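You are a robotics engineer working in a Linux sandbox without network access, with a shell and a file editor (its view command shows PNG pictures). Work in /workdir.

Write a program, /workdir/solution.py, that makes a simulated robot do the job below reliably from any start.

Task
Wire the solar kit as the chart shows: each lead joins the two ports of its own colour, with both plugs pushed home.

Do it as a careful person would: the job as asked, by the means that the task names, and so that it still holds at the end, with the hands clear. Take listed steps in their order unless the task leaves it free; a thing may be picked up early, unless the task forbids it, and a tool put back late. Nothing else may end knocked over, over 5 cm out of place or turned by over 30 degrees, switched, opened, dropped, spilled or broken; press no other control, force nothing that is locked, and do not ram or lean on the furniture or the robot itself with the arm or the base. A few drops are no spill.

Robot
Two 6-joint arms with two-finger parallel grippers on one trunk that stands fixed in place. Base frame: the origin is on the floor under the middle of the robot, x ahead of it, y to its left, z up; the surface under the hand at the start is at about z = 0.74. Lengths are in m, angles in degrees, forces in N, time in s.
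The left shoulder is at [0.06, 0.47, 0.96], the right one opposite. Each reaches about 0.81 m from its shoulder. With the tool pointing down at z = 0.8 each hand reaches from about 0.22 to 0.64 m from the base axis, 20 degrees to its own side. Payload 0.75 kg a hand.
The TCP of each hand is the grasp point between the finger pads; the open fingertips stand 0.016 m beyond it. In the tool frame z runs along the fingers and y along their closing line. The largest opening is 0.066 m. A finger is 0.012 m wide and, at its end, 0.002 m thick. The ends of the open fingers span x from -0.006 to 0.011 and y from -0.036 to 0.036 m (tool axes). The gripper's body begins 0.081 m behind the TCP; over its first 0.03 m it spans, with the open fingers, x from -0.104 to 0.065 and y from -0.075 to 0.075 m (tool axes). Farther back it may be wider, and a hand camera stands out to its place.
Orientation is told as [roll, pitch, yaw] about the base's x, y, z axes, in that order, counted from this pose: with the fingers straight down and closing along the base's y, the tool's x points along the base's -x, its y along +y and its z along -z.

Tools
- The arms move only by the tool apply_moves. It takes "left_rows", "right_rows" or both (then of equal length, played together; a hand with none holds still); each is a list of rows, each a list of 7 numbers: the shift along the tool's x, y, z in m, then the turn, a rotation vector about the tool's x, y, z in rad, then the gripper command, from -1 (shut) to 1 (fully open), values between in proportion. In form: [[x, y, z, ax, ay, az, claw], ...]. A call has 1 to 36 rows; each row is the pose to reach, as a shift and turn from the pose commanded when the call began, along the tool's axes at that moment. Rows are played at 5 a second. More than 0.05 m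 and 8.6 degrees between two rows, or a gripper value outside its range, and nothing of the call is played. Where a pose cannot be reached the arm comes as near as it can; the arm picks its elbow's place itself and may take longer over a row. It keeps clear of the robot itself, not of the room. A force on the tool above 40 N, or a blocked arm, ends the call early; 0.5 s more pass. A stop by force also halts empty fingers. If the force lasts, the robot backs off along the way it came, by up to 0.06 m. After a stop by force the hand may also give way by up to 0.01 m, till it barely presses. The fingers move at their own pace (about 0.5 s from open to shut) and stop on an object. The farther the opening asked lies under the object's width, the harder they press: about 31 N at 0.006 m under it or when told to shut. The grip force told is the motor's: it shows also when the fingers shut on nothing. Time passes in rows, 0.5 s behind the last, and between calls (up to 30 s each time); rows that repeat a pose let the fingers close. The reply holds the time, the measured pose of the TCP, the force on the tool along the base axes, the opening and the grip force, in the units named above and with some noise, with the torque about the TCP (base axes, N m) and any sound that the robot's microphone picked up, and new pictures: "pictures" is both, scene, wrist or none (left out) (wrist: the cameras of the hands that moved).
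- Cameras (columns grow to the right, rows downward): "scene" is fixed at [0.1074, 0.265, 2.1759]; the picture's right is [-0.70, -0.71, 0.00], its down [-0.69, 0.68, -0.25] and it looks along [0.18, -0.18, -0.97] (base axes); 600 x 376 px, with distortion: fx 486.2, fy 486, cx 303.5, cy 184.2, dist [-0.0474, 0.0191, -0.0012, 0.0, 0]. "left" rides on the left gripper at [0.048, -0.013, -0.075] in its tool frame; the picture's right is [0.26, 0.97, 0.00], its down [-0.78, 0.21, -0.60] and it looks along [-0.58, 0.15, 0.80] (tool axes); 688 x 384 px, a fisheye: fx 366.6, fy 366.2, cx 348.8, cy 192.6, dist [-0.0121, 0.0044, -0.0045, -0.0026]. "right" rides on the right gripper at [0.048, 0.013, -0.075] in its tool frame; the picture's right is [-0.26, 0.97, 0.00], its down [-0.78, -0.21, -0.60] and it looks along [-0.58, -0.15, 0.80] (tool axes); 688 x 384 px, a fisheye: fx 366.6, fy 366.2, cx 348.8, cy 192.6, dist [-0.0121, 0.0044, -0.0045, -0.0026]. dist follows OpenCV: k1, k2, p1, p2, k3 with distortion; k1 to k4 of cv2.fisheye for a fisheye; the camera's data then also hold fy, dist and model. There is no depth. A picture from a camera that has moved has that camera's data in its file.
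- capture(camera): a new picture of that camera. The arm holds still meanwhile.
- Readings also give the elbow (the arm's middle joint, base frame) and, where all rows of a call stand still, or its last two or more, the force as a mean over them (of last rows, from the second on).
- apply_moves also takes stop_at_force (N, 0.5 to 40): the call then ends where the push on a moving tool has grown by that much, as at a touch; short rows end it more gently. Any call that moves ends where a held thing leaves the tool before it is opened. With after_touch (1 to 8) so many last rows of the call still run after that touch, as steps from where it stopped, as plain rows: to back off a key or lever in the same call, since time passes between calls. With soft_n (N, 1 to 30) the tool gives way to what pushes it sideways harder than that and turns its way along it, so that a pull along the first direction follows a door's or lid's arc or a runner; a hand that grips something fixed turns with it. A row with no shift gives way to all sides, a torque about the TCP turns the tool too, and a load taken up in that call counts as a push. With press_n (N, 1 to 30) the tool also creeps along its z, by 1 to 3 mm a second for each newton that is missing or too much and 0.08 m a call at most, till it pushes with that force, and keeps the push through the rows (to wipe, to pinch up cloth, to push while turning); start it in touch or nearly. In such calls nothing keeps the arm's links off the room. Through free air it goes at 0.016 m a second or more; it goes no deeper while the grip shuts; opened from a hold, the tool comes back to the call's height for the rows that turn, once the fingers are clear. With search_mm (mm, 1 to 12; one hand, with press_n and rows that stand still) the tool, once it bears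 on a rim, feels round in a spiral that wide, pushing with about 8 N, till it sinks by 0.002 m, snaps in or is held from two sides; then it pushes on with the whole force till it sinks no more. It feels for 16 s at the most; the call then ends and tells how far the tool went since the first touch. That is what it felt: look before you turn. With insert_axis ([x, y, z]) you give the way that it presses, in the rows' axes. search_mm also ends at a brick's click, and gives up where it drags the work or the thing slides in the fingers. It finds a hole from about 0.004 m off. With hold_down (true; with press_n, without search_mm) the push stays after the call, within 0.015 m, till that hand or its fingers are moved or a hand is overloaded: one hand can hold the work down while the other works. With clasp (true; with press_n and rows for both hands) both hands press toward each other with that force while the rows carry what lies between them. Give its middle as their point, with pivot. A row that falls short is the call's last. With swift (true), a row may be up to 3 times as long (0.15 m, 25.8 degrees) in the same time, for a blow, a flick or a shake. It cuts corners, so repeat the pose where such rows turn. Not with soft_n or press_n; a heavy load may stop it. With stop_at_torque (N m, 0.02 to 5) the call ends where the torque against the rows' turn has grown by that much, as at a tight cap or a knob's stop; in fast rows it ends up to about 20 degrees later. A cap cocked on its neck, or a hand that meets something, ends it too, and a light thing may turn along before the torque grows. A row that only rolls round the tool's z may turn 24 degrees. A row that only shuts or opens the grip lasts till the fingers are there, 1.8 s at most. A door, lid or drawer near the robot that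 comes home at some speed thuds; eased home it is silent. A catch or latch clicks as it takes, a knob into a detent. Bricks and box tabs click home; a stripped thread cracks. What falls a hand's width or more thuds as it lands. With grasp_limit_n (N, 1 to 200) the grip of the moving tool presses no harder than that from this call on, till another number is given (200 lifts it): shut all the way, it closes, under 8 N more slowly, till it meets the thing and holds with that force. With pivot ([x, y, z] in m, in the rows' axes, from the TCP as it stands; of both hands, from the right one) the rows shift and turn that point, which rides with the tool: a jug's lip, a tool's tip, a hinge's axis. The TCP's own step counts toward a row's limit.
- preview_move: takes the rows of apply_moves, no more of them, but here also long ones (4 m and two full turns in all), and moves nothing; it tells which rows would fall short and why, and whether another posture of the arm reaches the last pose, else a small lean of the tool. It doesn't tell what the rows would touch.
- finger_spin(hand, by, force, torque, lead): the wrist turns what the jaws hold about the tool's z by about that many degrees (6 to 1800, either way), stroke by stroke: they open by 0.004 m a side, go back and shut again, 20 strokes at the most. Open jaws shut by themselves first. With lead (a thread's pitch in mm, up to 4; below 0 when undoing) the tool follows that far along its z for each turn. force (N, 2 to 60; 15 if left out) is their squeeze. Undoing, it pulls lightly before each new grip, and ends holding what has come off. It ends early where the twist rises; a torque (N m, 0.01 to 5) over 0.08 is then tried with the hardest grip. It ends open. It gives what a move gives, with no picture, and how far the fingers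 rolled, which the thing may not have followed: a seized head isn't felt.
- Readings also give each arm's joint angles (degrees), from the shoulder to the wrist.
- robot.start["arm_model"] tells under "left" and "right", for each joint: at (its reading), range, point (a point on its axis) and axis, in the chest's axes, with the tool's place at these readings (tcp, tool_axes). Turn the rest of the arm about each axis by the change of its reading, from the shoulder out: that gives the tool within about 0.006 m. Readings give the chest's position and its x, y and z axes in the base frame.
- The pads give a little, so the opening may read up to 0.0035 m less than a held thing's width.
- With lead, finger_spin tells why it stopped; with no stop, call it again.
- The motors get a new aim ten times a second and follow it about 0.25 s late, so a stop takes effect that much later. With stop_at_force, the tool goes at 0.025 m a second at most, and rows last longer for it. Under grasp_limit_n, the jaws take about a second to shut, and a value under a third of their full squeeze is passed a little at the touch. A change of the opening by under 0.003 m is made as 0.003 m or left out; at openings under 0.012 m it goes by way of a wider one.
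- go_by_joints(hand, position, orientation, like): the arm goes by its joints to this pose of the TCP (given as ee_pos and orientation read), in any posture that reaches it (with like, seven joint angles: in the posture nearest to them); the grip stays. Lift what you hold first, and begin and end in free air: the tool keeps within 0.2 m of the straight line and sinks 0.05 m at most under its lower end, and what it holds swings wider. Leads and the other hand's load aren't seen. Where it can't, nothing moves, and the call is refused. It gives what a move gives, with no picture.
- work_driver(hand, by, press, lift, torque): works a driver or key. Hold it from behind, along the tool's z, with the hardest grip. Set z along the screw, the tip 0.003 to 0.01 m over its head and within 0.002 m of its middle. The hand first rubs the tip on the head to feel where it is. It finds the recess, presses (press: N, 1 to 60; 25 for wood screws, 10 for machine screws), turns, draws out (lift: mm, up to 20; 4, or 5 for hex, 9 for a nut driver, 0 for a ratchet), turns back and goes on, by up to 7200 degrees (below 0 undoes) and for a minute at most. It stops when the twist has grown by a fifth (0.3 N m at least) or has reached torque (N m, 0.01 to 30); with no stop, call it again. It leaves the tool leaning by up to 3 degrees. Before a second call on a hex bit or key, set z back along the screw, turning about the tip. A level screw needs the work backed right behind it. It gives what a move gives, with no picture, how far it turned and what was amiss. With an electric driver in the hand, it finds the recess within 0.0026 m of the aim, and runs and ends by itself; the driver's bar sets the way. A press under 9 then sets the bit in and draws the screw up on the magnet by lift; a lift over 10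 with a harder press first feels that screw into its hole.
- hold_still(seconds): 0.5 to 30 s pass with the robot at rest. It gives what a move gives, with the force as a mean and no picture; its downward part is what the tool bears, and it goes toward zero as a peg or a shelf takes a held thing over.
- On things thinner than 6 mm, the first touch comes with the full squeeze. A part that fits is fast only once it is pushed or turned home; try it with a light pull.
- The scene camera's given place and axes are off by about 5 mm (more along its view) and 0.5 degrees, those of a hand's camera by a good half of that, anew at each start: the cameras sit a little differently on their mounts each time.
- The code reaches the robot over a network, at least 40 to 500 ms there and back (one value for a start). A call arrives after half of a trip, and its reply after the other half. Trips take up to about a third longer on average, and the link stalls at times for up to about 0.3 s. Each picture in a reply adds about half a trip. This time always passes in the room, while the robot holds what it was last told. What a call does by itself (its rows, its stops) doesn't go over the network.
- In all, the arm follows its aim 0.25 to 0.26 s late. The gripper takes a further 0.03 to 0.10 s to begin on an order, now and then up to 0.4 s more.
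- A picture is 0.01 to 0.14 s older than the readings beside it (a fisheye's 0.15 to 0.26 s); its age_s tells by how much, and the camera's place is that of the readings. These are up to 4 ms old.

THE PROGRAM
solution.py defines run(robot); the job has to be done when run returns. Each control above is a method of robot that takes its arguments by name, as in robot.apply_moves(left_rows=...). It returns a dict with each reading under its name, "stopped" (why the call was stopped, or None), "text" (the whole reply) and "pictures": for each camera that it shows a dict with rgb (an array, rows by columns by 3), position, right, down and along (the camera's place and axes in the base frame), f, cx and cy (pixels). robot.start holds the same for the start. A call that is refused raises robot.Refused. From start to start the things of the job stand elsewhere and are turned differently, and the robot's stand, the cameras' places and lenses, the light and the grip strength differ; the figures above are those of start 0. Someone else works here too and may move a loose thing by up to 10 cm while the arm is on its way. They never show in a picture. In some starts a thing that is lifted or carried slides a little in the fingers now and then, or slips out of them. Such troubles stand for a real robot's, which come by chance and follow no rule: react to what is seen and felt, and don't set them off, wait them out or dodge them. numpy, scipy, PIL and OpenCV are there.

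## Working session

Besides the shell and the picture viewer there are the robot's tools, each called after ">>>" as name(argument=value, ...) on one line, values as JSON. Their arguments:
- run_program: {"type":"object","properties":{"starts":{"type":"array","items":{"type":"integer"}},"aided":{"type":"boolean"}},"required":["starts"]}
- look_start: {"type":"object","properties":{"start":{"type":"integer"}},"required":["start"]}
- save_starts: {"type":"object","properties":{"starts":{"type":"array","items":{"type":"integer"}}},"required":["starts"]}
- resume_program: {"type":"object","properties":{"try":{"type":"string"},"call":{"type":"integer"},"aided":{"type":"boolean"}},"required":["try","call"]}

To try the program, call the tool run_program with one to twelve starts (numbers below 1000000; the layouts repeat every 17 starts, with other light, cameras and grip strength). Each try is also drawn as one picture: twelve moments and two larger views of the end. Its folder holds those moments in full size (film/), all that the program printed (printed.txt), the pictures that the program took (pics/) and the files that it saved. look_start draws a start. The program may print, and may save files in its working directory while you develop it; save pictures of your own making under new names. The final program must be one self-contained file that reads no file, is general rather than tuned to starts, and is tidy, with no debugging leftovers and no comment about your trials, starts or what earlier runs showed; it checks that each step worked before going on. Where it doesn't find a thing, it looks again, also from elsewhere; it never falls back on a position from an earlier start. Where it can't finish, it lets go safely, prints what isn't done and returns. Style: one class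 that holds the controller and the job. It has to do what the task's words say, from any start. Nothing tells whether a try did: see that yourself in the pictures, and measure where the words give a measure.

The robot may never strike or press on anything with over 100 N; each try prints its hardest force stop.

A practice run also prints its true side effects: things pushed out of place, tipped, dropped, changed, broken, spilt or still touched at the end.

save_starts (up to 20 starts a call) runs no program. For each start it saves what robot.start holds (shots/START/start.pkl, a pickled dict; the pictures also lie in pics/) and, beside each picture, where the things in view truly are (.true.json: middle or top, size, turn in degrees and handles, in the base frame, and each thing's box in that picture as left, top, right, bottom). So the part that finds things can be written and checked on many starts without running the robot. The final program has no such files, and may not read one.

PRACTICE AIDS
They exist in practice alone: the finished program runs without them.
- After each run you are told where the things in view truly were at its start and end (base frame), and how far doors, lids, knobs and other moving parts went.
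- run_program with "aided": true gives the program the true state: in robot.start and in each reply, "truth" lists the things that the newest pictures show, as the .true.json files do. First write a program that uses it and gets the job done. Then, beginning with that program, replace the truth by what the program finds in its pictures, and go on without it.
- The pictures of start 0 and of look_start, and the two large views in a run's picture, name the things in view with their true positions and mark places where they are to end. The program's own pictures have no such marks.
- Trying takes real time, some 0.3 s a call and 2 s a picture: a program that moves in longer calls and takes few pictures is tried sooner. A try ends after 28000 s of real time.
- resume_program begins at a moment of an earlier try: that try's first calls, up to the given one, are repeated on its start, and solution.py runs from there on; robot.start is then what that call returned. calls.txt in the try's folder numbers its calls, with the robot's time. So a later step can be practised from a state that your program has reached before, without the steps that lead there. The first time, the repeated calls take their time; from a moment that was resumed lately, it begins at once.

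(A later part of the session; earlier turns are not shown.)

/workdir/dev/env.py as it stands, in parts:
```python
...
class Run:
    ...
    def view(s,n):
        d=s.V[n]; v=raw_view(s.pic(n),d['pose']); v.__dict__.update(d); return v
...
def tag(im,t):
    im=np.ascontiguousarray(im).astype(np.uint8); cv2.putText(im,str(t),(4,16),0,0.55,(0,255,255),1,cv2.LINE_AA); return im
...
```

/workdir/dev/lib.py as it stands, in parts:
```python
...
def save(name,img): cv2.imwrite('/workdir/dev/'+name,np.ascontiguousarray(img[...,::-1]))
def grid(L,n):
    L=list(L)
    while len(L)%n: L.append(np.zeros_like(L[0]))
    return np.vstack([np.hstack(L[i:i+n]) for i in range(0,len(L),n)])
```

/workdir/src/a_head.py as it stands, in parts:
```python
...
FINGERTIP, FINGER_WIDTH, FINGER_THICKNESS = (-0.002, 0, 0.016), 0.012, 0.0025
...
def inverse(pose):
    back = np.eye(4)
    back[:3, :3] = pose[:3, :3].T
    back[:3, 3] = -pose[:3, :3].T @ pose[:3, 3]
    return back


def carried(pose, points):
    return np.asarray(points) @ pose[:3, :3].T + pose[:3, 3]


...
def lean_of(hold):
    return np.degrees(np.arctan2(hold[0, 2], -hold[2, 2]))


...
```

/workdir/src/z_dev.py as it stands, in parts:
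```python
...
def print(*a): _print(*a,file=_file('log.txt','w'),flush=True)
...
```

```bash
cd /workdir && cat dev/env.py; cat > dev/holds.py <<'E'
exec(open('/workdir/dev/env.py').read())
import re
for name in sys.argv[1:]:
    R=Run(name); views={v['n']:v for v in R.log['views']}
    L=open(R.dir+'/log.txt').read().split('\n')
    for f in R.log['fits']:
        if f['caller']!='measure_hold': continue
        hold=inverse(f['pose'])@views[f['n']]['tool']
        tip=carried(hold,FINGERTIP)*1000
        nxt=[l for l in L if ' push ' in l and l.split()[0].isdigit() and 0<int(l.split()[0])-f['n']<18]
        s=nxt[0] if nxt else ''
        last=re.findall(r'F\d+[-+]?\d*:\S+',s)
        print(name,f['n'],f['colour'][:3],'y%4.0f'%(f['pose'][1,3]*1000),'tip',tip.round(1),'lean %.0f'%lean_of(hold),'snap' if 'snap' in s else '----',' '.join(x.split("['")[0] for x in last[-3:-1]))
E
python dev/holds.py 023_start53 021_start53 021_start54 021_start56
```

```text
import sys,time,glob; sys.path.insert(0,'/workdir/dev')
from lib import *
exec(''.join(open(f).read() for f in sorted(glob.glob('/workdir/src/[ab]_*.py'))))
np.set_printoptions(suppress=True,precision=2,linewidth=220)
class Fake:
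    def __init__(s,i): s.start=load(i)
def raw_view(p,pose=None):
    read=np.eye(4); read[:3,:3]=Rotation.from_matrix(np.array([p['right'],p['down'],p['along']]).T).as_matrix(); read[:3,3]=p['position']
    v=Record(rgb=np.asarray(p['rgb'],np.float32),pose=read if pose is None else pose,lens=np.r_[np.flip(p['dist']),1.0],focal=np.array([p['f'],p['fy']]),middle=np.array([p['cx'],p['cy']]),likeness={})
    v.smooth=cv2.GaussianBlur(v.rgb,(0,0),0.7); v.labels=lead_pixels(v.smooth); return v
def overlay(im,view,fit,M=np.eye(3)[:2],col=(0,255,255),r=3):
    eye=carried(inverse(fit.pose),view.pose[:3,3]); pts,_=plug_outline(eye); uv=project(view,carried(fit.pose,pts))
    T=lambda p:tuple(np.round((M@np.r_[p,1])*4).astype(int))
    for p in uv: cv2.circle(im,T(p),r,col,-1,cv2.LINE_AA,2)
    cv2.circle(im,T(project(view,carried(fit.pose,(BODY[0]+PIN_LENGTH,0,0)))),10,(255,0,255),1,cv2.LINE_AA,2)
def draw(view,fit,size=300,text='',wide=0.033):
    c=project(view,fit.pose[:3,3]); span=wide/distance(fit.pose,view.pose)*view.focal[0]; k=size/2/span
    M=np.array([[-k,0,size/2+k*c[0]],[0,-k,size/2+k*c[1]]]); im=cv2.warpAffine(view.rgb,M,(size,size),flags=cv2.INTER_CUBIC).clip(0,255).astype(np.uint8)
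    overlay(im,view,fit,M); cv2.putText(im,'%s %.2f'%(text,fit.score),(4,14),0,0.45,(255,255,255),1,cv2.LINE_AA); return im
def label_image(view):
    pal=np.array(list(COLOURS.values())+[(0,0,0)],np.uint8); return np.where(np.isnan(view.labels)[...,None],60,pal[np.nan_to_num(view.labels).astype(int)]).astype(np.uint8)
class Run:
    def __init__(s,name):
        s.dir=sorted(glob.glob(f'/workdir/runs/{name}*'))[0]; s.log=pickle.load(open(s.dir+'/log.pkl','rb')); s.V={v['n']:v for v in s.log['views']}
    def pic(s,n):
        if 'pics' in s.log: p=dict(s.log['pics'][n])
        else:
            with open(s.dir+'/pics.pkl','rb') as f: f.seek(s.log['index'][n]); p=pickle.load(f)
        p['rgb']=cv2.imdecode(p['rgb'],1); return p
    def view(s,n):
        d=s.V[n]; v=raw_view(s.pic(n),d['pose']); v.__dict__.update(d); return v
    def scenes(s): return [n for n in s.log.get('pics') or s.log['index'] if n not in s.V]
    def fits(s,caller=None): return [Record(**f) for f in s.log['fits'] if caller is None or f['caller'] in caller]
    def text(s,n): return [c[2]['text'] for c in s.log['calls'] if c[2]['n']==n][0]
def tag(im,t):
    im=np.ascontiguousarray(im).astype(np.uint8); cv2.putText(im,str(t),(4,16),0,0.55,(0,255,255),1,cv2.LINE_AA); return im
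def top(view,x=(0.2,0.6),y=(-0.3,0.3),res=0.001,z=0.745):
    X,Y=np.meshgrid(np.arange(x[1],x[0],-res),np.arange(y[1],y[0],-res),indexing='ij')
    return sample(view.rgb,project(view,np.stack([X,Y,np.full_like(X,z)],-1))).clip(0,255).astype(np.uint8)
def states(R,start):
    w=SolarKitWiring(Fake(start)); out=[]
    for n,(name,k,rep) in enumerate(R.log['calls'],1):
        w.reading={**w.reading,**rep}
        if name!='apply_moves': continue
        whole=not rep['stopped'] and 'out of reach' not in rep['text']
        for hand in HANDS:
            rows=k.get(hand+'_rows')
            if not rows: continue
            w.aim[hand]=w.aim[hand]@frame(rows[-1][:3],rows[-1][3:6]) if whole else w.read_pose(hand)
            arm=w.arm[hand]; q=w.joints(hand); chain=np.array(links(arm,q)); tool=w.read_pose(hand)
            axes=np.einsum('nij,nj->ni',chain[:,:3,:3],arm.axes); pts=np.einsum('nij,nj->ni',chain[:,:3,:3],arm.points)+chain[:,:3,3]
            J=np.vstack([np.cross(axes,tool[:3,3]-pts).T,axes.T]); W=np.r_[rep[hand+'_force'],rep[hand+'_moment']]
            out.append(Record(n=n,hand=hand,whole=whole,q=q,J=J,W=W,tau=-J.T@W,dq=np.linalg.solve(J,gap(w.aim[hand],tool)),aim=w.aim[hand],tool=tool,rows=len(rows),text=rep['text']))
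    return out

def states2(R,start):
    w=SolarKitWiring(Fake(start)); out=[]; first=True
    for n,(name,k,rep) in enumerate(R.log['calls'],1):
        w.reading={**w.reading,**rep}; n=rep['n']
        if name!='apply_moves': continue
        for hand in HANDS:
            rows=k.get(hand+'_rows')
            if rep['stopped']: w.aim[hand]=w.read_pose(hand)
            if not rows: continue
            if not rep['stopped']: w.aim[hand]=w.aim[hand]@frame(rows[-1][:3],rows[-1][3:6])
            arm=w.arm[hand]; q=w.joints(hand); chain=np.array(links(arm,q)); tool=w.read_pose(hand)
            axes=np.einsum('nij,nj->ni',chain[:,:3,:3],arm.axes); pts=np.einsum('nij,nj->ni',chain[:,:3,:3],arm.points)+chain[:,:3,3]
            J=np.vstack([np.cross(axes,tool[:3,3]-pts).T,axes.T]); W=np.r_[rep[hand+'_force'],rep[hand+'_moment']]
            out.append(Record(n=n,hand=hand,whole=not rep['stopped'],q=q,J=J,W=W,tau=-J.T@W,dq=np.linalg.solve(J,gap(w.aim[hand],tool)),aim=w.aim[hand],tool=tool,rows=len(rows),text=rep['text']))
    return out
023_start53 413 gre y-258 tip [8.5 0.2 1.6] lean 44 snap F20-3:-1.1(-0.3,-1.2)[25]t89/0 F23-4:-3.1(-0.1,-1.5)[33]t89/0
023_start53 440 gre y -41 tip [8.1 0.6 2.9] lean 44 snap F16-1:1.3(-0.7,-1.5)[20]t90/0 F20-1:-2.8(-0.9,-1.5)[26]t90/0
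023_start53 467 red y 273 tip [ 7.9 -0.8  1.6] lean 44 snap F16-2:1.4(0.4,-0.5)[25]t90/0 F20-3:-1.7(0.6,-0.5)[29]t90/0
023_start53 493 red y  70 tip [ 8.4 -0.6  0.9] lean 44 snap F16-3:2.0(0.5,-0.6)[27]t90/0 F20-4:-1.0(0.5,-0.8)[25]t90/0
023_start53 520 blu y -75 tip [7.9 0.6 1.3] lean 44 snap F16-1:0.9(-0.8,-1.6)[25] F20-2:-3.2(-0.9,-1.7)[24]
023_start53 546 blu y-338 tip [8.9 0.9 2.9] lean 46 ---- F20-2:-2.2(-0.9,-0.7)[35] F23-3:-3.5(-0.7,-0.5)[5]
023_start53 586 yel y 383 tip [ 8.4 -0.5  2.6] lean 41 snap F12-1:1.9(0.2,-0.4)[22]t91/0 F16-2:-1.4(0.5,-0.4)[29]t90/0
023_start53 611 yel y 111 tip [ 9.8 -0.8  2.9] lean 41 snap F16-2:1.9(0.7,-0.4)[24]t91/0 F20-3:-0.8(0.8,-0.4)[31]t91/0
023_start53 639 pur y-118 tip [7.  0.3 0.5] lean 36 snap F20-2:1.8(-0.7,-1.6)[33] F23-3:-1.2(-0.9,-0.9)[32]
023_start53 668 pur y-416 tip [7.1 0.8 3.2] lean 44 ---- F20-2:-0.6(-0.8,1.2)[28] F23-7:-3.5(-0.6,0.2)[6]
021_start53 307 ora y-180 tip [8.1 0.5 2.3] lean 43 snap F16:-0.1(-0.7,-1.0)[24] F20:-2.4(-0.8,-0.3)[29]
021_start53 333 ora y  -4 tip [ 8.6 -0.1  3.3] lean 44 snap F12:0.9(-0.6,-0.8)[11] F16:-2.2(-0.5,-0.9)[28]
021_start53 359 whi y 184 tip [ 7.6 -0.5  1.1] lean 44 snap F12:1.9(-0.2,-0.2)[21] F16:-1.2(-0.0,-0.4)[26]
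021_start53 384 whi y  36 tip [ 9.3 -0.8  2.8] lean 44 snap F16:3.2(1.0,-0.1)[21] F20:0.1(0.9,0.5)[36]
021_start53 412 gre y-258 tip [8.6 0.6 1.6] lean 44 ---- F20:-0.2(-0.4,-0.1)[31] F23:-0.6(-0.3,0.4)[3]
021_start53 453 gre y -43 tip [7.2 0.7 2.1] lean 44 ---- F20:0.1(-1.2,-1.2)[31] F23:-1.2(-1.0,0.7)[2]
021_start53 494 red y 278 tip [ 8.6 -0.8  2.6] lean 44 ---- F20:0.8(0.4,0.6)[31] F23:-0.4(0.5,1.0)[3]
021_start53 534 red y  73 tip [ 7.9 -0.7  1.6] lean 44 snap F16:1.3(0.5,-0.3)[29] F20:-0.8(0.7,-0.3)[32]
021_start53 561 blu y -82 tip [11.1  0.5  4.1] lean 45 ---- F20:-0.6(-0.7,-1.5)[30] F23:-0.5(-0.5,-0.4)[2]
021_start53 601 blu y-340 tip [8.1 0.7 3.7] lean 46 ---- F20:0.0(-0.4,2.0)[27] F23:-3.0(-0.3,4.5)[5]
021_start53 639 blu y-344 tip [8.2 1.7 2. ] lean 49 ---- F20:-2.5(-1.7,-0.3)[33] F23:-3.0(-1.6,0.2)[4]
021_start53 675 blu y-341 tip [6.9 0.3 0.2] lean 48 ---- F23:-1.6(0.3,-0.0)[35] F26:-2.2(0.3,0.5)[3]
021_start53 717 yel y 385 tip [ 7.4 -1.1  1. ] lean 40 snap F20:-0.9(0.8,0.8)[32] F23:-1.6(0.8,1.2)[2]
021_start53 744 yel y 111 tip [ 8.6 -1.1  2.5] lean 42 snap F16:1.7(0.9,-0.4)[26] F20:-1.0(1.2,0.4)[26]
021_start53 771 pur y-117 tip [ 6.   0.3 -0.2] lean 36 ---- F23:0.5(-0.4,1.7)[38] F26:0.6(0.1,3.0)[2]
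021_start53 804 pur y-113 tip [ 7.7  0.2 -0.6] lean 36 snap F20:0.7(-0.3,-1.8)[32] F23:-2.4(-0.6,-0.9)[37]
021_start53 834 pur y-412 tip [9.4 0.9 2.8] lean 44 ---- F20:-0.4(-0.8,1.9)[30] F23:-3.0(-0.9,3.7)[41]
021_start53 1166 pur y-414 tip [8.8 0.6 1.3] lean 43 ---- F20:0.1(-0.3,2.1)[30] F23:-3.3(-0.1,3.9)[7]
021_start53 1201 pur y-416 tip [10.2  0.6  1.2] lean 45 ---- F16:3.5(-0.8,-0.7)[29] F20:3.4(-0.7,-0.7)[35]
021_start53 1235 pur y-415 tip [8.6 0.5 0.2] lean 36 ---- 
021_start54 363 ora y-181 tip [5.8 0.2 2.7] lean 43 snap F16:0.0(-0.7,0.1)[23] F20:-2.3(-0.5,0.2)[29]
021_start54 389 ora y  -7 tip [6.1 0.1 2.9] lean 44 snap F12:1.8(-0.4,0.2)[24] F16:-1.9(-0.8,0.6)[30]
021_start54 415 whi y 181 tip [ 7.4 -0.9  1.7] lean 44 ---- F23:-0.3(-0.6,0.6)[37] F26:-0.3(0.5,1.0)[7]
021_start54 457 whi y  34 tip [ 7.7 -1.1  2.1] lean 44 snap F20:0.4(-0.1,-0.2)[33] F23:-1.4(0.6,0.3)[8]
021_start54 485 gre y -48 tip [7.  0.3 4. ] lean 44 snap F20:-0.4(-1.2,0.1)[32] F23:-2.3(0.2,-0.1)[8]
021_start54 512 gre y-261 tip [8.4 0.1 2.2] lean 43 ---- 
021_start54 536 gre y-262 tip [8.6 0.3 2.6] lean 44 snap F16:2.1(-0.0,0.1)[25] F20:-1.8(-0.5,0.7)[23]
021_start54 562 red y 276 tip [ 7.2 -1.3  2.2] lean 43 snap F16:-0.5(0.4,0.2)[25] F20:-2.0(0.2,0.5)[31]
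021_start54 589 red y  73 tip [ 8.3 -1.   2.9] lean 44 snap F12:2.6(0.0,-0.2)[20] F16:-1.6(0.1,0.0)[24]
021_start54 615 blu y -80 tip [7.  0.2 2. ] lean 39 snap F16:1.3(-1.0,-0.1)[34] F20:-2.5(-1.1,0.2)[29]
021_start54 641 blu y-344 tip [7.7 0.9 3.2] lean 46 snap F20:-2.2(-1.1,0.1)[31] F23:-3.8(-1.1,-0.1)[40]
021_start54 668 yel y 381 tip [ 7.2 -0.7  1.4] lean 40 ---- F20:0.9(0.1,1.4)[35] F23:0.5(0.5,1.7)[8]
021_start54 702 yel y 379 tip [ 7.9 -1.  -0.2] lean 35 ---- 
021_start54 718 yel y 380 tip [ 6.8 -1.7  1.3] lean 39 ---- F20:0.4(0.5,1.3)[36] F23:0.1(1.0,1.5)[9]
021_start54 751 yel y 378 tip [ 7.8 -0.2 -1.3] lean 34 ---- 
021_start54 767 yel y 380 tip [ 6.6 -1.1  1.4] lean 39 snap F16:-0.3(0.3,0.6)[27] F20:-2.2(0.2,0.7)[37]
021_start54 793 yel y 107 tip [ 7.6 -0.7  1.2] lean 43 snap F16:2.2(-0.6,-0.4)[33] F20:-1.2(-0.5,0.5)[28]
021_start54 865 pur y-118 tip [6.9 0.2 1.3] lean 36 snap F16:0.9(-1.1,-0.2)[20] F20:-1.7(-1.3,-0.2)[34]
021_start54 893 pur y-417 tip [6.4 0.5 2.5] lean 43 ---- F20:0.4(-0.4,0.4)[34] F23:-0.5(0.3,0.5)[4]
021_start54 928 pur y-420 tip [ 7.4  0.4 -0.3] lean 37 ---- 
021_start54 944 pur y-418 tip [8.1 0.4 1.9] lean 43 snap F20:0.4(-0.1,0.9)[32] F23:-1.2(-0.2,1.1)[39]
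021_start56 384 ora y-170 tip [ 8.8 -0.2  3.3] lean 44 snap F16:-0.9(0.4,0.4)[22] F20:-2.6(0.7,0.1)[31]
021_start56 410 ora y   3 tip [ 6.2 -0.1  1.2] lean 43 ---- F23:0.4(0.7,0.1)[34] F26:0.2(-0.0,0.8)[8]
021_start56 473 whi y 198 tip [ 7.4 -1.2  2.9] lean 45 snap F20:-0.5(0.2,1.1)[31] F23:-2.0(-0.0,0.7)[4]
021_start56 500 whi y  44 tip [ 7.  -1.   1.6] lean 44 snap F16:1.5(0.1,-0.1)[27] F20:-1.2(0.1,0.2)[30]
021_start56 527 gre y-253 tip [9.7 0.  2.2] lean 44 snap F20:-1.2(0.4,0.3)[28] F23:-3.0(0.5,0.5)[32]
021_start56 554 gre y -38 tip [7.6 0.  2.2] lean 44 ---- F20:0.1(0.3,0.9)[31] F23:-0.5(-0.6,1.6)[9]
021_start56 595 red y 286 tip [ 8.3 -1.5  2.2] lean 44 ---- F23:-0.7(0.5,1.2)[36] F26:-1.1(0.2,1.1)[3]
021_start56 635 red y  82 tip [ 8.  -1.5  2. ] lean 44 snap F20:-0.3(0.7,-0.2)[29] F23:-1.7(0.3,0.4)[2]
021_start56 663 blu y -74 tip [8.4 0.3 2.9] lean 44 ---- F23:-0.2(0.3,1.0)[37] F26:-0.9(-0.6,2.5)[11]
021_start56 700 blu y -67 tip [10.4 -0.1 -0.5] lean 50 snap F16:1.4(0.8,-0.6)[30] F20:-1.4(1.0,-0.5)[28]
021_start56 726 blu y-330 tip [8.  0.3 1.8] lean 44 ---- F20:0.2(-0.2,1.4)[29] F23:-1.5(-0.6,2.8)[7]
021_start56 762 blu y-331 tip [6.4 0.3 0.2] lean 45 ---- F20:-0.4(-0.0,1.4)[26] F23:-2.1(-0.7,2.0)[6]
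021_start56 796 blu y-331 tip [9.  0.3 1.5] lean 41 ---- F20:-0.5(-0.1,1.3)[27] F23:-2.2(-0.3,3.0)[6]
021_start56 832 blu y-332 tip [ 9.1  0.4 -0.6] lean 46 snap F23:-3.0(0.0,-0.1)[34] F26:-4.7(0.2,-0.4)[37]
021_start56 860 yel y 119 tip [ 7.8 -1.5  1.8] lean 44 ---- F23:1.1(0.3,0.9)[30] F26:0.9(-0.1,1.3)[4]
021_start56 897 yel y 116 tip [ 9.1 -1.4 -0.3] lean 37 ---- F23:0.8(0.2,0.8)[29] F26:0.7(-0.2,1.0)[3]
021_start56 934 yel y 116 tip [ 7.1 -1.2 -1.6] lean 30 snap F20:1.2(0.2,-0.3)[34] F23:-1.0(0.2,-0.4)[37]
021_start56 961 yel y 388 tip [ 6.4 -1.7  1.7] lean 44 snap F16:-0.8(0.8,0.8)[27] F20:-2.6(1.0,0.9)[38]
021_start56 987 pur y-107 tip [ 6.5 -0.2  0.4] lean 36 ---- F12:5.8(-0.0,-0.5)[27] F16:5.8(0.1,-0.5)[30]
021_start56 1002 pur y-107 tip [ 6.3 -0.2  0.4] lean 36 ---- F12:5.4(0.1,-0.4)[23] F16:5.3(0.4,-0.5)[26]
021_start56 1017 pur y-107 tip [ 6.  -0.1  0.4] lean 36 ---- F20:4.9(1.2,-0.4)[29] F23:5.2(-0.1,0.0)[10]
021_start56 1034 pur y-103 tip [ 5.8 -0.   0.5] lean 36 ---- F26:-0.6(0.5,2.4)[31] F29:-1.1(-0.3,3.9)[10]
021_start56 1074 pur y-103 tip [ 6.2 -0.2 -2. ] lean 39 snap F23:-1.8(0.7,-0.7)[34] F26:-3.1(-0.3,0.3)[9]
021_start56 1104 pur y-402 tip [6.5 0.2 1.8] lean 44 ---- F20:-0.5(-0.6,2.4)[24] F23:-1.7(-0.7,3.0)[5]
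021_start56 1136 pur y-406 tip [ 8.3 -0.6  0.4] lean 45 snap F23:-2.7(0.8,0.2)[37] F26:-3.5(0.4,0.7)[5]
```

```bash
cd /workdir && awk '$1>=848 && $1<=1165' runs/021_start53/log.txt | cut -c1-200 | head -120; grep -n "purple" runs/021_start53/log.txt | grep -E "^[0-9]+:[a-z]" ; cat dev/scenes.py dev/seq.py dev/cords.py
```

```text
848  1352      push 15.4(-0.3,0.8) 11.9(0.4,0.3) 9.9(1.4,0.0) 9.7(0.1,-0.3) 5.9(-0.6,0.2) F7:4.3(-0.7,0.1)[16] F12:3.9(-0.5,-0.3)[26] F16:3.0(-0.3,-0.1)[25] F20:-0.4(-0.8,1.9)[30] F23:-3.0(-0.9,3.7)[4
849  1354      set_fingers r P[ 521. -412.  799.] miss[-0.6 -0.3  0. ] F[-7. -2.  2.] op 24.9 
851            fit check purple 0.21 [-4.1  1.8 -0.4] [ 2.8  0.2 -0.3] 
853            fit check purple 0.30 [-4.3  1.2 -0. ] [-2.2  0.   0.5] 
854  1357 == ADVANCE purple 1
856  1362   scan purple 0 [ 481. -415.] 
869  1377   sweep pur(509,-403|429)
871  1382   scan purple -30 [ 527. -425.] pur(527,-425,169)0.65/0.03
871  1382 REARRANGE purple False
884  1397   sweep pur(505,-402|429)
885  1397 CARRY right purple at [ 427. -361.] -48 len 116 to [ 326. -275.] worth 9.7/24.4
891  1411      set_fingers r P[ 422. -371.  756.] miss[ 3.4  2.2 -0.6] F[-9. -1. 10.] op 0.0 
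892  1413      set_fingers r P[ 417. -376.  756.] miss[ 8.2  7.1 -0.6] F[-13.  -6.  23.] op 21.8 
894  1414 == ADVANCE purple 2
896  1418   scan purple 0 [ 505. -402.] 
909  1432   sweep pur(508,-403|429)
911  1438   scan purple -30 [ 508. -403.] 
913  1441   scan purple 30 [ 508. -403.] 
913  1441 REARRANGE purple False
926  1455   sweep pur(507,-402|427)
927  1455 CARRY right purple at [ 438. -373.] -21 len 98 to [ 304. -311.] worth 10.0/24.5
933  1467      set_fingers r P[ 432. -370.  755.] miss[ 2.  -0.6 -0.4] F[-8. -1.  8.] op 0.0 
934  1468      set_fingers r P[ 429. -375.  755.] miss[ 5.6  4.6 -0.5] F[-10.  -4.  20.] op 22.4 
936  1470 == ADVANCE purple 3
936  1470 REARRANGE purple False
949  1484   sweep pur(508,-403|428)
950  1484 CARRY right purple at [ 415. -350.] -46 len 133 to [ 293. -221.] worth 9.7/22.5
957  1502      set_fingers r P[ 412. -355.  756.] miss[ 1.9 -0.  -0.5] F[-0. -0. 12.] op 0.0 
958  1503      set_fingers r P[ 414. -353.  756.] miss[ 0.2 -1.9 -1.1] F[-3.  0.  6.] op 24.8 
960  1505 == ADVANCE purple 4
962  1508   scan purple 0 [ 508. -403.] 
975  1523   sweep pur(508,-403|429)
977  1528   scan purple -30 [ 508. -403.] 
979  1531   scan purple 30 [ 508. -403.] 
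979  1531 REARRANGE purple False
992  1545   sweep pur(507,-402|429)
993  1545 CARRY right purple at [ 406. -337.] -51 len 149 to [ 285. -208.] worth 10.0/11.5
999  1559      set_fingers r P[ 402. -344.  756.] miss[ 2.4  1.3 -0.9] F[-11.  -3.  12.] op 0.3 
1000  1561      set_fingers r P[ 397. -349.  756.] miss[ 8.   6.  -1.1] F[-14.  -6.  26.] op 21.6 
1002  1563 == ADVANCE purple 5
1004  1566   scan purple 0 [ 507. -402.] 
1017  1581   sweep pur(507,-403|434)
1019  1586   scan purple -30 [ 508. -416.] pur(508,-416,157)0.70/0.03
1019  1586 REARRANGE purple False
1032  1601   sweep pur(506,-402|429)
1033  1601 CARRY right purple at [ 468. -387.] -28 len 68 to [ 347. -311.] worth 8.8/22.1
1039  1613      set_fingers r P[ 454. -400.  755.] miss[ 5.   1.5 -0.1] F[-11.  -1.  10.] op 0.0 
1040  1614      set_fingers r P[ 457. -397.  755.] miss[ 2.6 -1.4 -0.2] F[-6. -0.  7.] op 25.1 
1042  1616 == ADVANCE purple 6
1044  1622   scan purple 0 [ 521. -420.] pur(521,-420,-173)0.56/0.02
1044  1622 REARRANGE purple False
1057  1636   sweep pur(508,-406|427)
1058  1636 CARRY right purple at [ 396. -325.] -54 len 164 to [ 311. -290.] worth 10.0/9.1
1065  1654      set_fingers r P[ 394. -332.  756.] miss[ 2.1  2.4 -1.2] F[ 0. -0. 14.] op 2.0 
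1071  1670      set_fingers r P[ 312. -291.  768.] miss[-1.4  0.8 -0.2] F[-0. -1.  5.] op 24.9 
1085  1687   sweep pur(392,-248|442)
1086  1687 == ADVANCE purple 7
1086  1687 REARRANGE purple False
1099  1700   sweep pur(392,-248|441)
1100  1700 CARRY right purple at [ 305. -215.] -36 len 116 to [ 295. -267.] worth 10.0/29.7
1107  1714      set_fingers r P[ 306. -221.  757.] miss[ 0.7  2.7 -2.1] F[-7. -7. 13.] op 2.1 
1113  1728      set_fingers r P[ 297. -267.  769.] miss[-1.8  0.1 -0.9] F[-2. -2.  4.] op 25.2 
1127  1745   sweep pur(367,-288|441)
1129            fit check blue 0.81 [ 0.2  1.4 -0.3] [ 1.8  0.2 -0.9] 
1132            fit check green 0.87 [-1.1  0.7 -0.1] [ 1.3 -0.  -0.6] true[-0.  3.  0.] yaw-1 tilt91
1134            fit check orange 0.67 [-0.8  0.5 -0. ] [ 2.9  0.  -0.4] true[-0.  3.  0.] yaw-1 tilt91
1136            fit check purple 0.79 [-1.4 -0.9  0.2] [1.5 0.3 1.2] 
1138            fit check blue 0.89 [-0.8  0.  -0. ] [0.2 0.1 0.1] 
1140            fit check green 0.88 [-0.6 -0.3  0.1] [ 0.2 -0.1  0.4] true[ 0.  4. -0.] yaw+0 tilt91
1142            fit check orange 0.68 [-1.3 -0.7  0.2] [1.  0.3 1. ] true[ 1.  3. -0.] yaw+1 tilt91
1145            fit check white 0.94 [-0.2  0.2  0.1] [-1.1  0.2 -0.4] true[ 1.  3. -0.] yaw+0 tilt89
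1147            fit check red 0.75 [ 0.4 -0.3  0. ] [-1.4  0.2 -0.4] true[ 1.  4. -0.] yaw+0 tilt90
1149            fit check yellow 0.73 [0.2 0.6 0.1] [-1.4  0.1 -0.3] true[-0.  2.  1.] yaw+0 tilt87
1151            fit check white 0.96 [-0.2 -0.3 -0.1] [-0.3  0.2  0.3] true[2. 3. 0.] yaw-0 tilt90
1153            fit check red 0.68 [-1.4 -0.8 -0.2] [-1.2  0.3  0.3] true[1. 3. 0.] yaw+1 tilt89
1155            fit check yellow 0.72 [-0.3 -0.3 -0.1] [-2.   0.1  0.3] true[1. 3. 0.] yaw+1 tilt89
1156  1793 == ADVANCE purple 0
1158  1796   scan purple 0 [ 369. -289.] pur(369,-289,-21)1.00/0.02
1158  1796 PICK right pur(369,-289,-21)1.00/0.02 lean 44 twist 0 worth 20.5
1160            fit pick purple 1.00 [ 1.8  0.2 -0.2] [-0.8  0.5 -0.2] 
1164  1807      set_fingers r P[ 369. -287.  759.] miss[-1.3 -1.   0.4] F[-3. -3.  5.] op 12.9 
1164  1807 INSERT right purple -415 roll -10 worth 10.5
275:a purple plug has come out
284:the fingers did not get the purple cord alone
295:the fingers did not get the purple cord alone
302:the fingers did not get the purple cord alone
313:the fingers did not get the purple cord alone
323:the fingers did not get the purple cord alone
384:the purple plug sits badly in the fingers
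# scenes.py RUN n1 n2 ... : ortho scene pictures nearest to these calls
exec(open('/workdir/dev/env.py').read())
R=Run(sys.argv[1]); S=R.scenes(); L=[]
for a in sys.argv[2:]:
    n=min(S,key=lambda s:abs(s-int(a))); L.append(tag(Cam(R.pic(n)).ortho(x=(0.17,0.58),y=(-0.56,0.56),res=0.0015),n))
save('o.png',grid(L,2))
exec(open('/workdir/dev/env.py').read())
R=Run(sys.argv[1]); S=R.scenes(); print(S)
a=int(sys.argv[2]); L=[tag(Cam(R.pic(n)).ortho(x=(0.15,0.58),y=(-0.68,0.62),res=0.0016),n) for n in S[a:a+12]]
save('o.png',grid(L,2))
exec(open('/workdir/dev/env.py').read())
for name in sys.argv[1:]:
    R=Run(name); start=int(R.dir.split('start')[-1]); w=SolarKitWiring(Fake(start if start<37 else start%17)); w.errors=R.log['end']['errors']; w.face=R.log['end']['face']
    calls={c[2]['n']:c for c in R.log['calls']}
    for e in R.log['events']:
        if e['kind']!='carry': continue
        h=e['hand']; prev=None
        for n in range(e['n']+1,e['n']+12):
            if n not in calls or calls[n][0]!='apply_moves' or h+'_rows' not in calls[n][1]: continue
            w.reading={**w.reading,**calls[n][2]}; P=w.pose(h); op=w.reading[h+'_opening']; F=np.array(w.reading[h+'_force']); up=P[2,:3]
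            low=P[2,3]+0.016*up[2]+min(0.010*up[0],-0.002*up[0])-abs(up[1])*(op/2+0.0025)-TABLE
            if calls[n][1][h+'_rows'][0][6]==-1:
                st=re.search(r'limit at (\d+)',w.reading['text'])
                print('%2d %3d %s %s (%3.0f,%4.0f) lean %3.0f tilt %3.0f | before low %4.1f Fz %3.0f | after low %4.1f Fz %3.0f op %4.1f %s'%(start,n,h[0],e['colour'][:3],*P[:2,3]*1000,-np.degrees(np.arcsin(up[0])),np.degrees(np.arcsin(up[1])),prev[0]*1000,prev[1],low*1000,F[2],op*1000,st.group(1) if st else '')); break
            prev=(low,F[2])
```

```bash
cd /workdir && python - <<'E'
exec(open('/workdir/dev/env.py').read())
R=Run('021_start53'); L=[]
for n in sorted(R.V):
    if 849<=n<=1065 and R.V[n]['caller'] in('check','carry'):
        L.append(tag(R.view(n).rgb[::-1,::-1].copy(),'%d %s'%(n,R.V[n]['caller'])))
print(len(L))
save('o.png',grid(L,2))
E
```

```text
8
```

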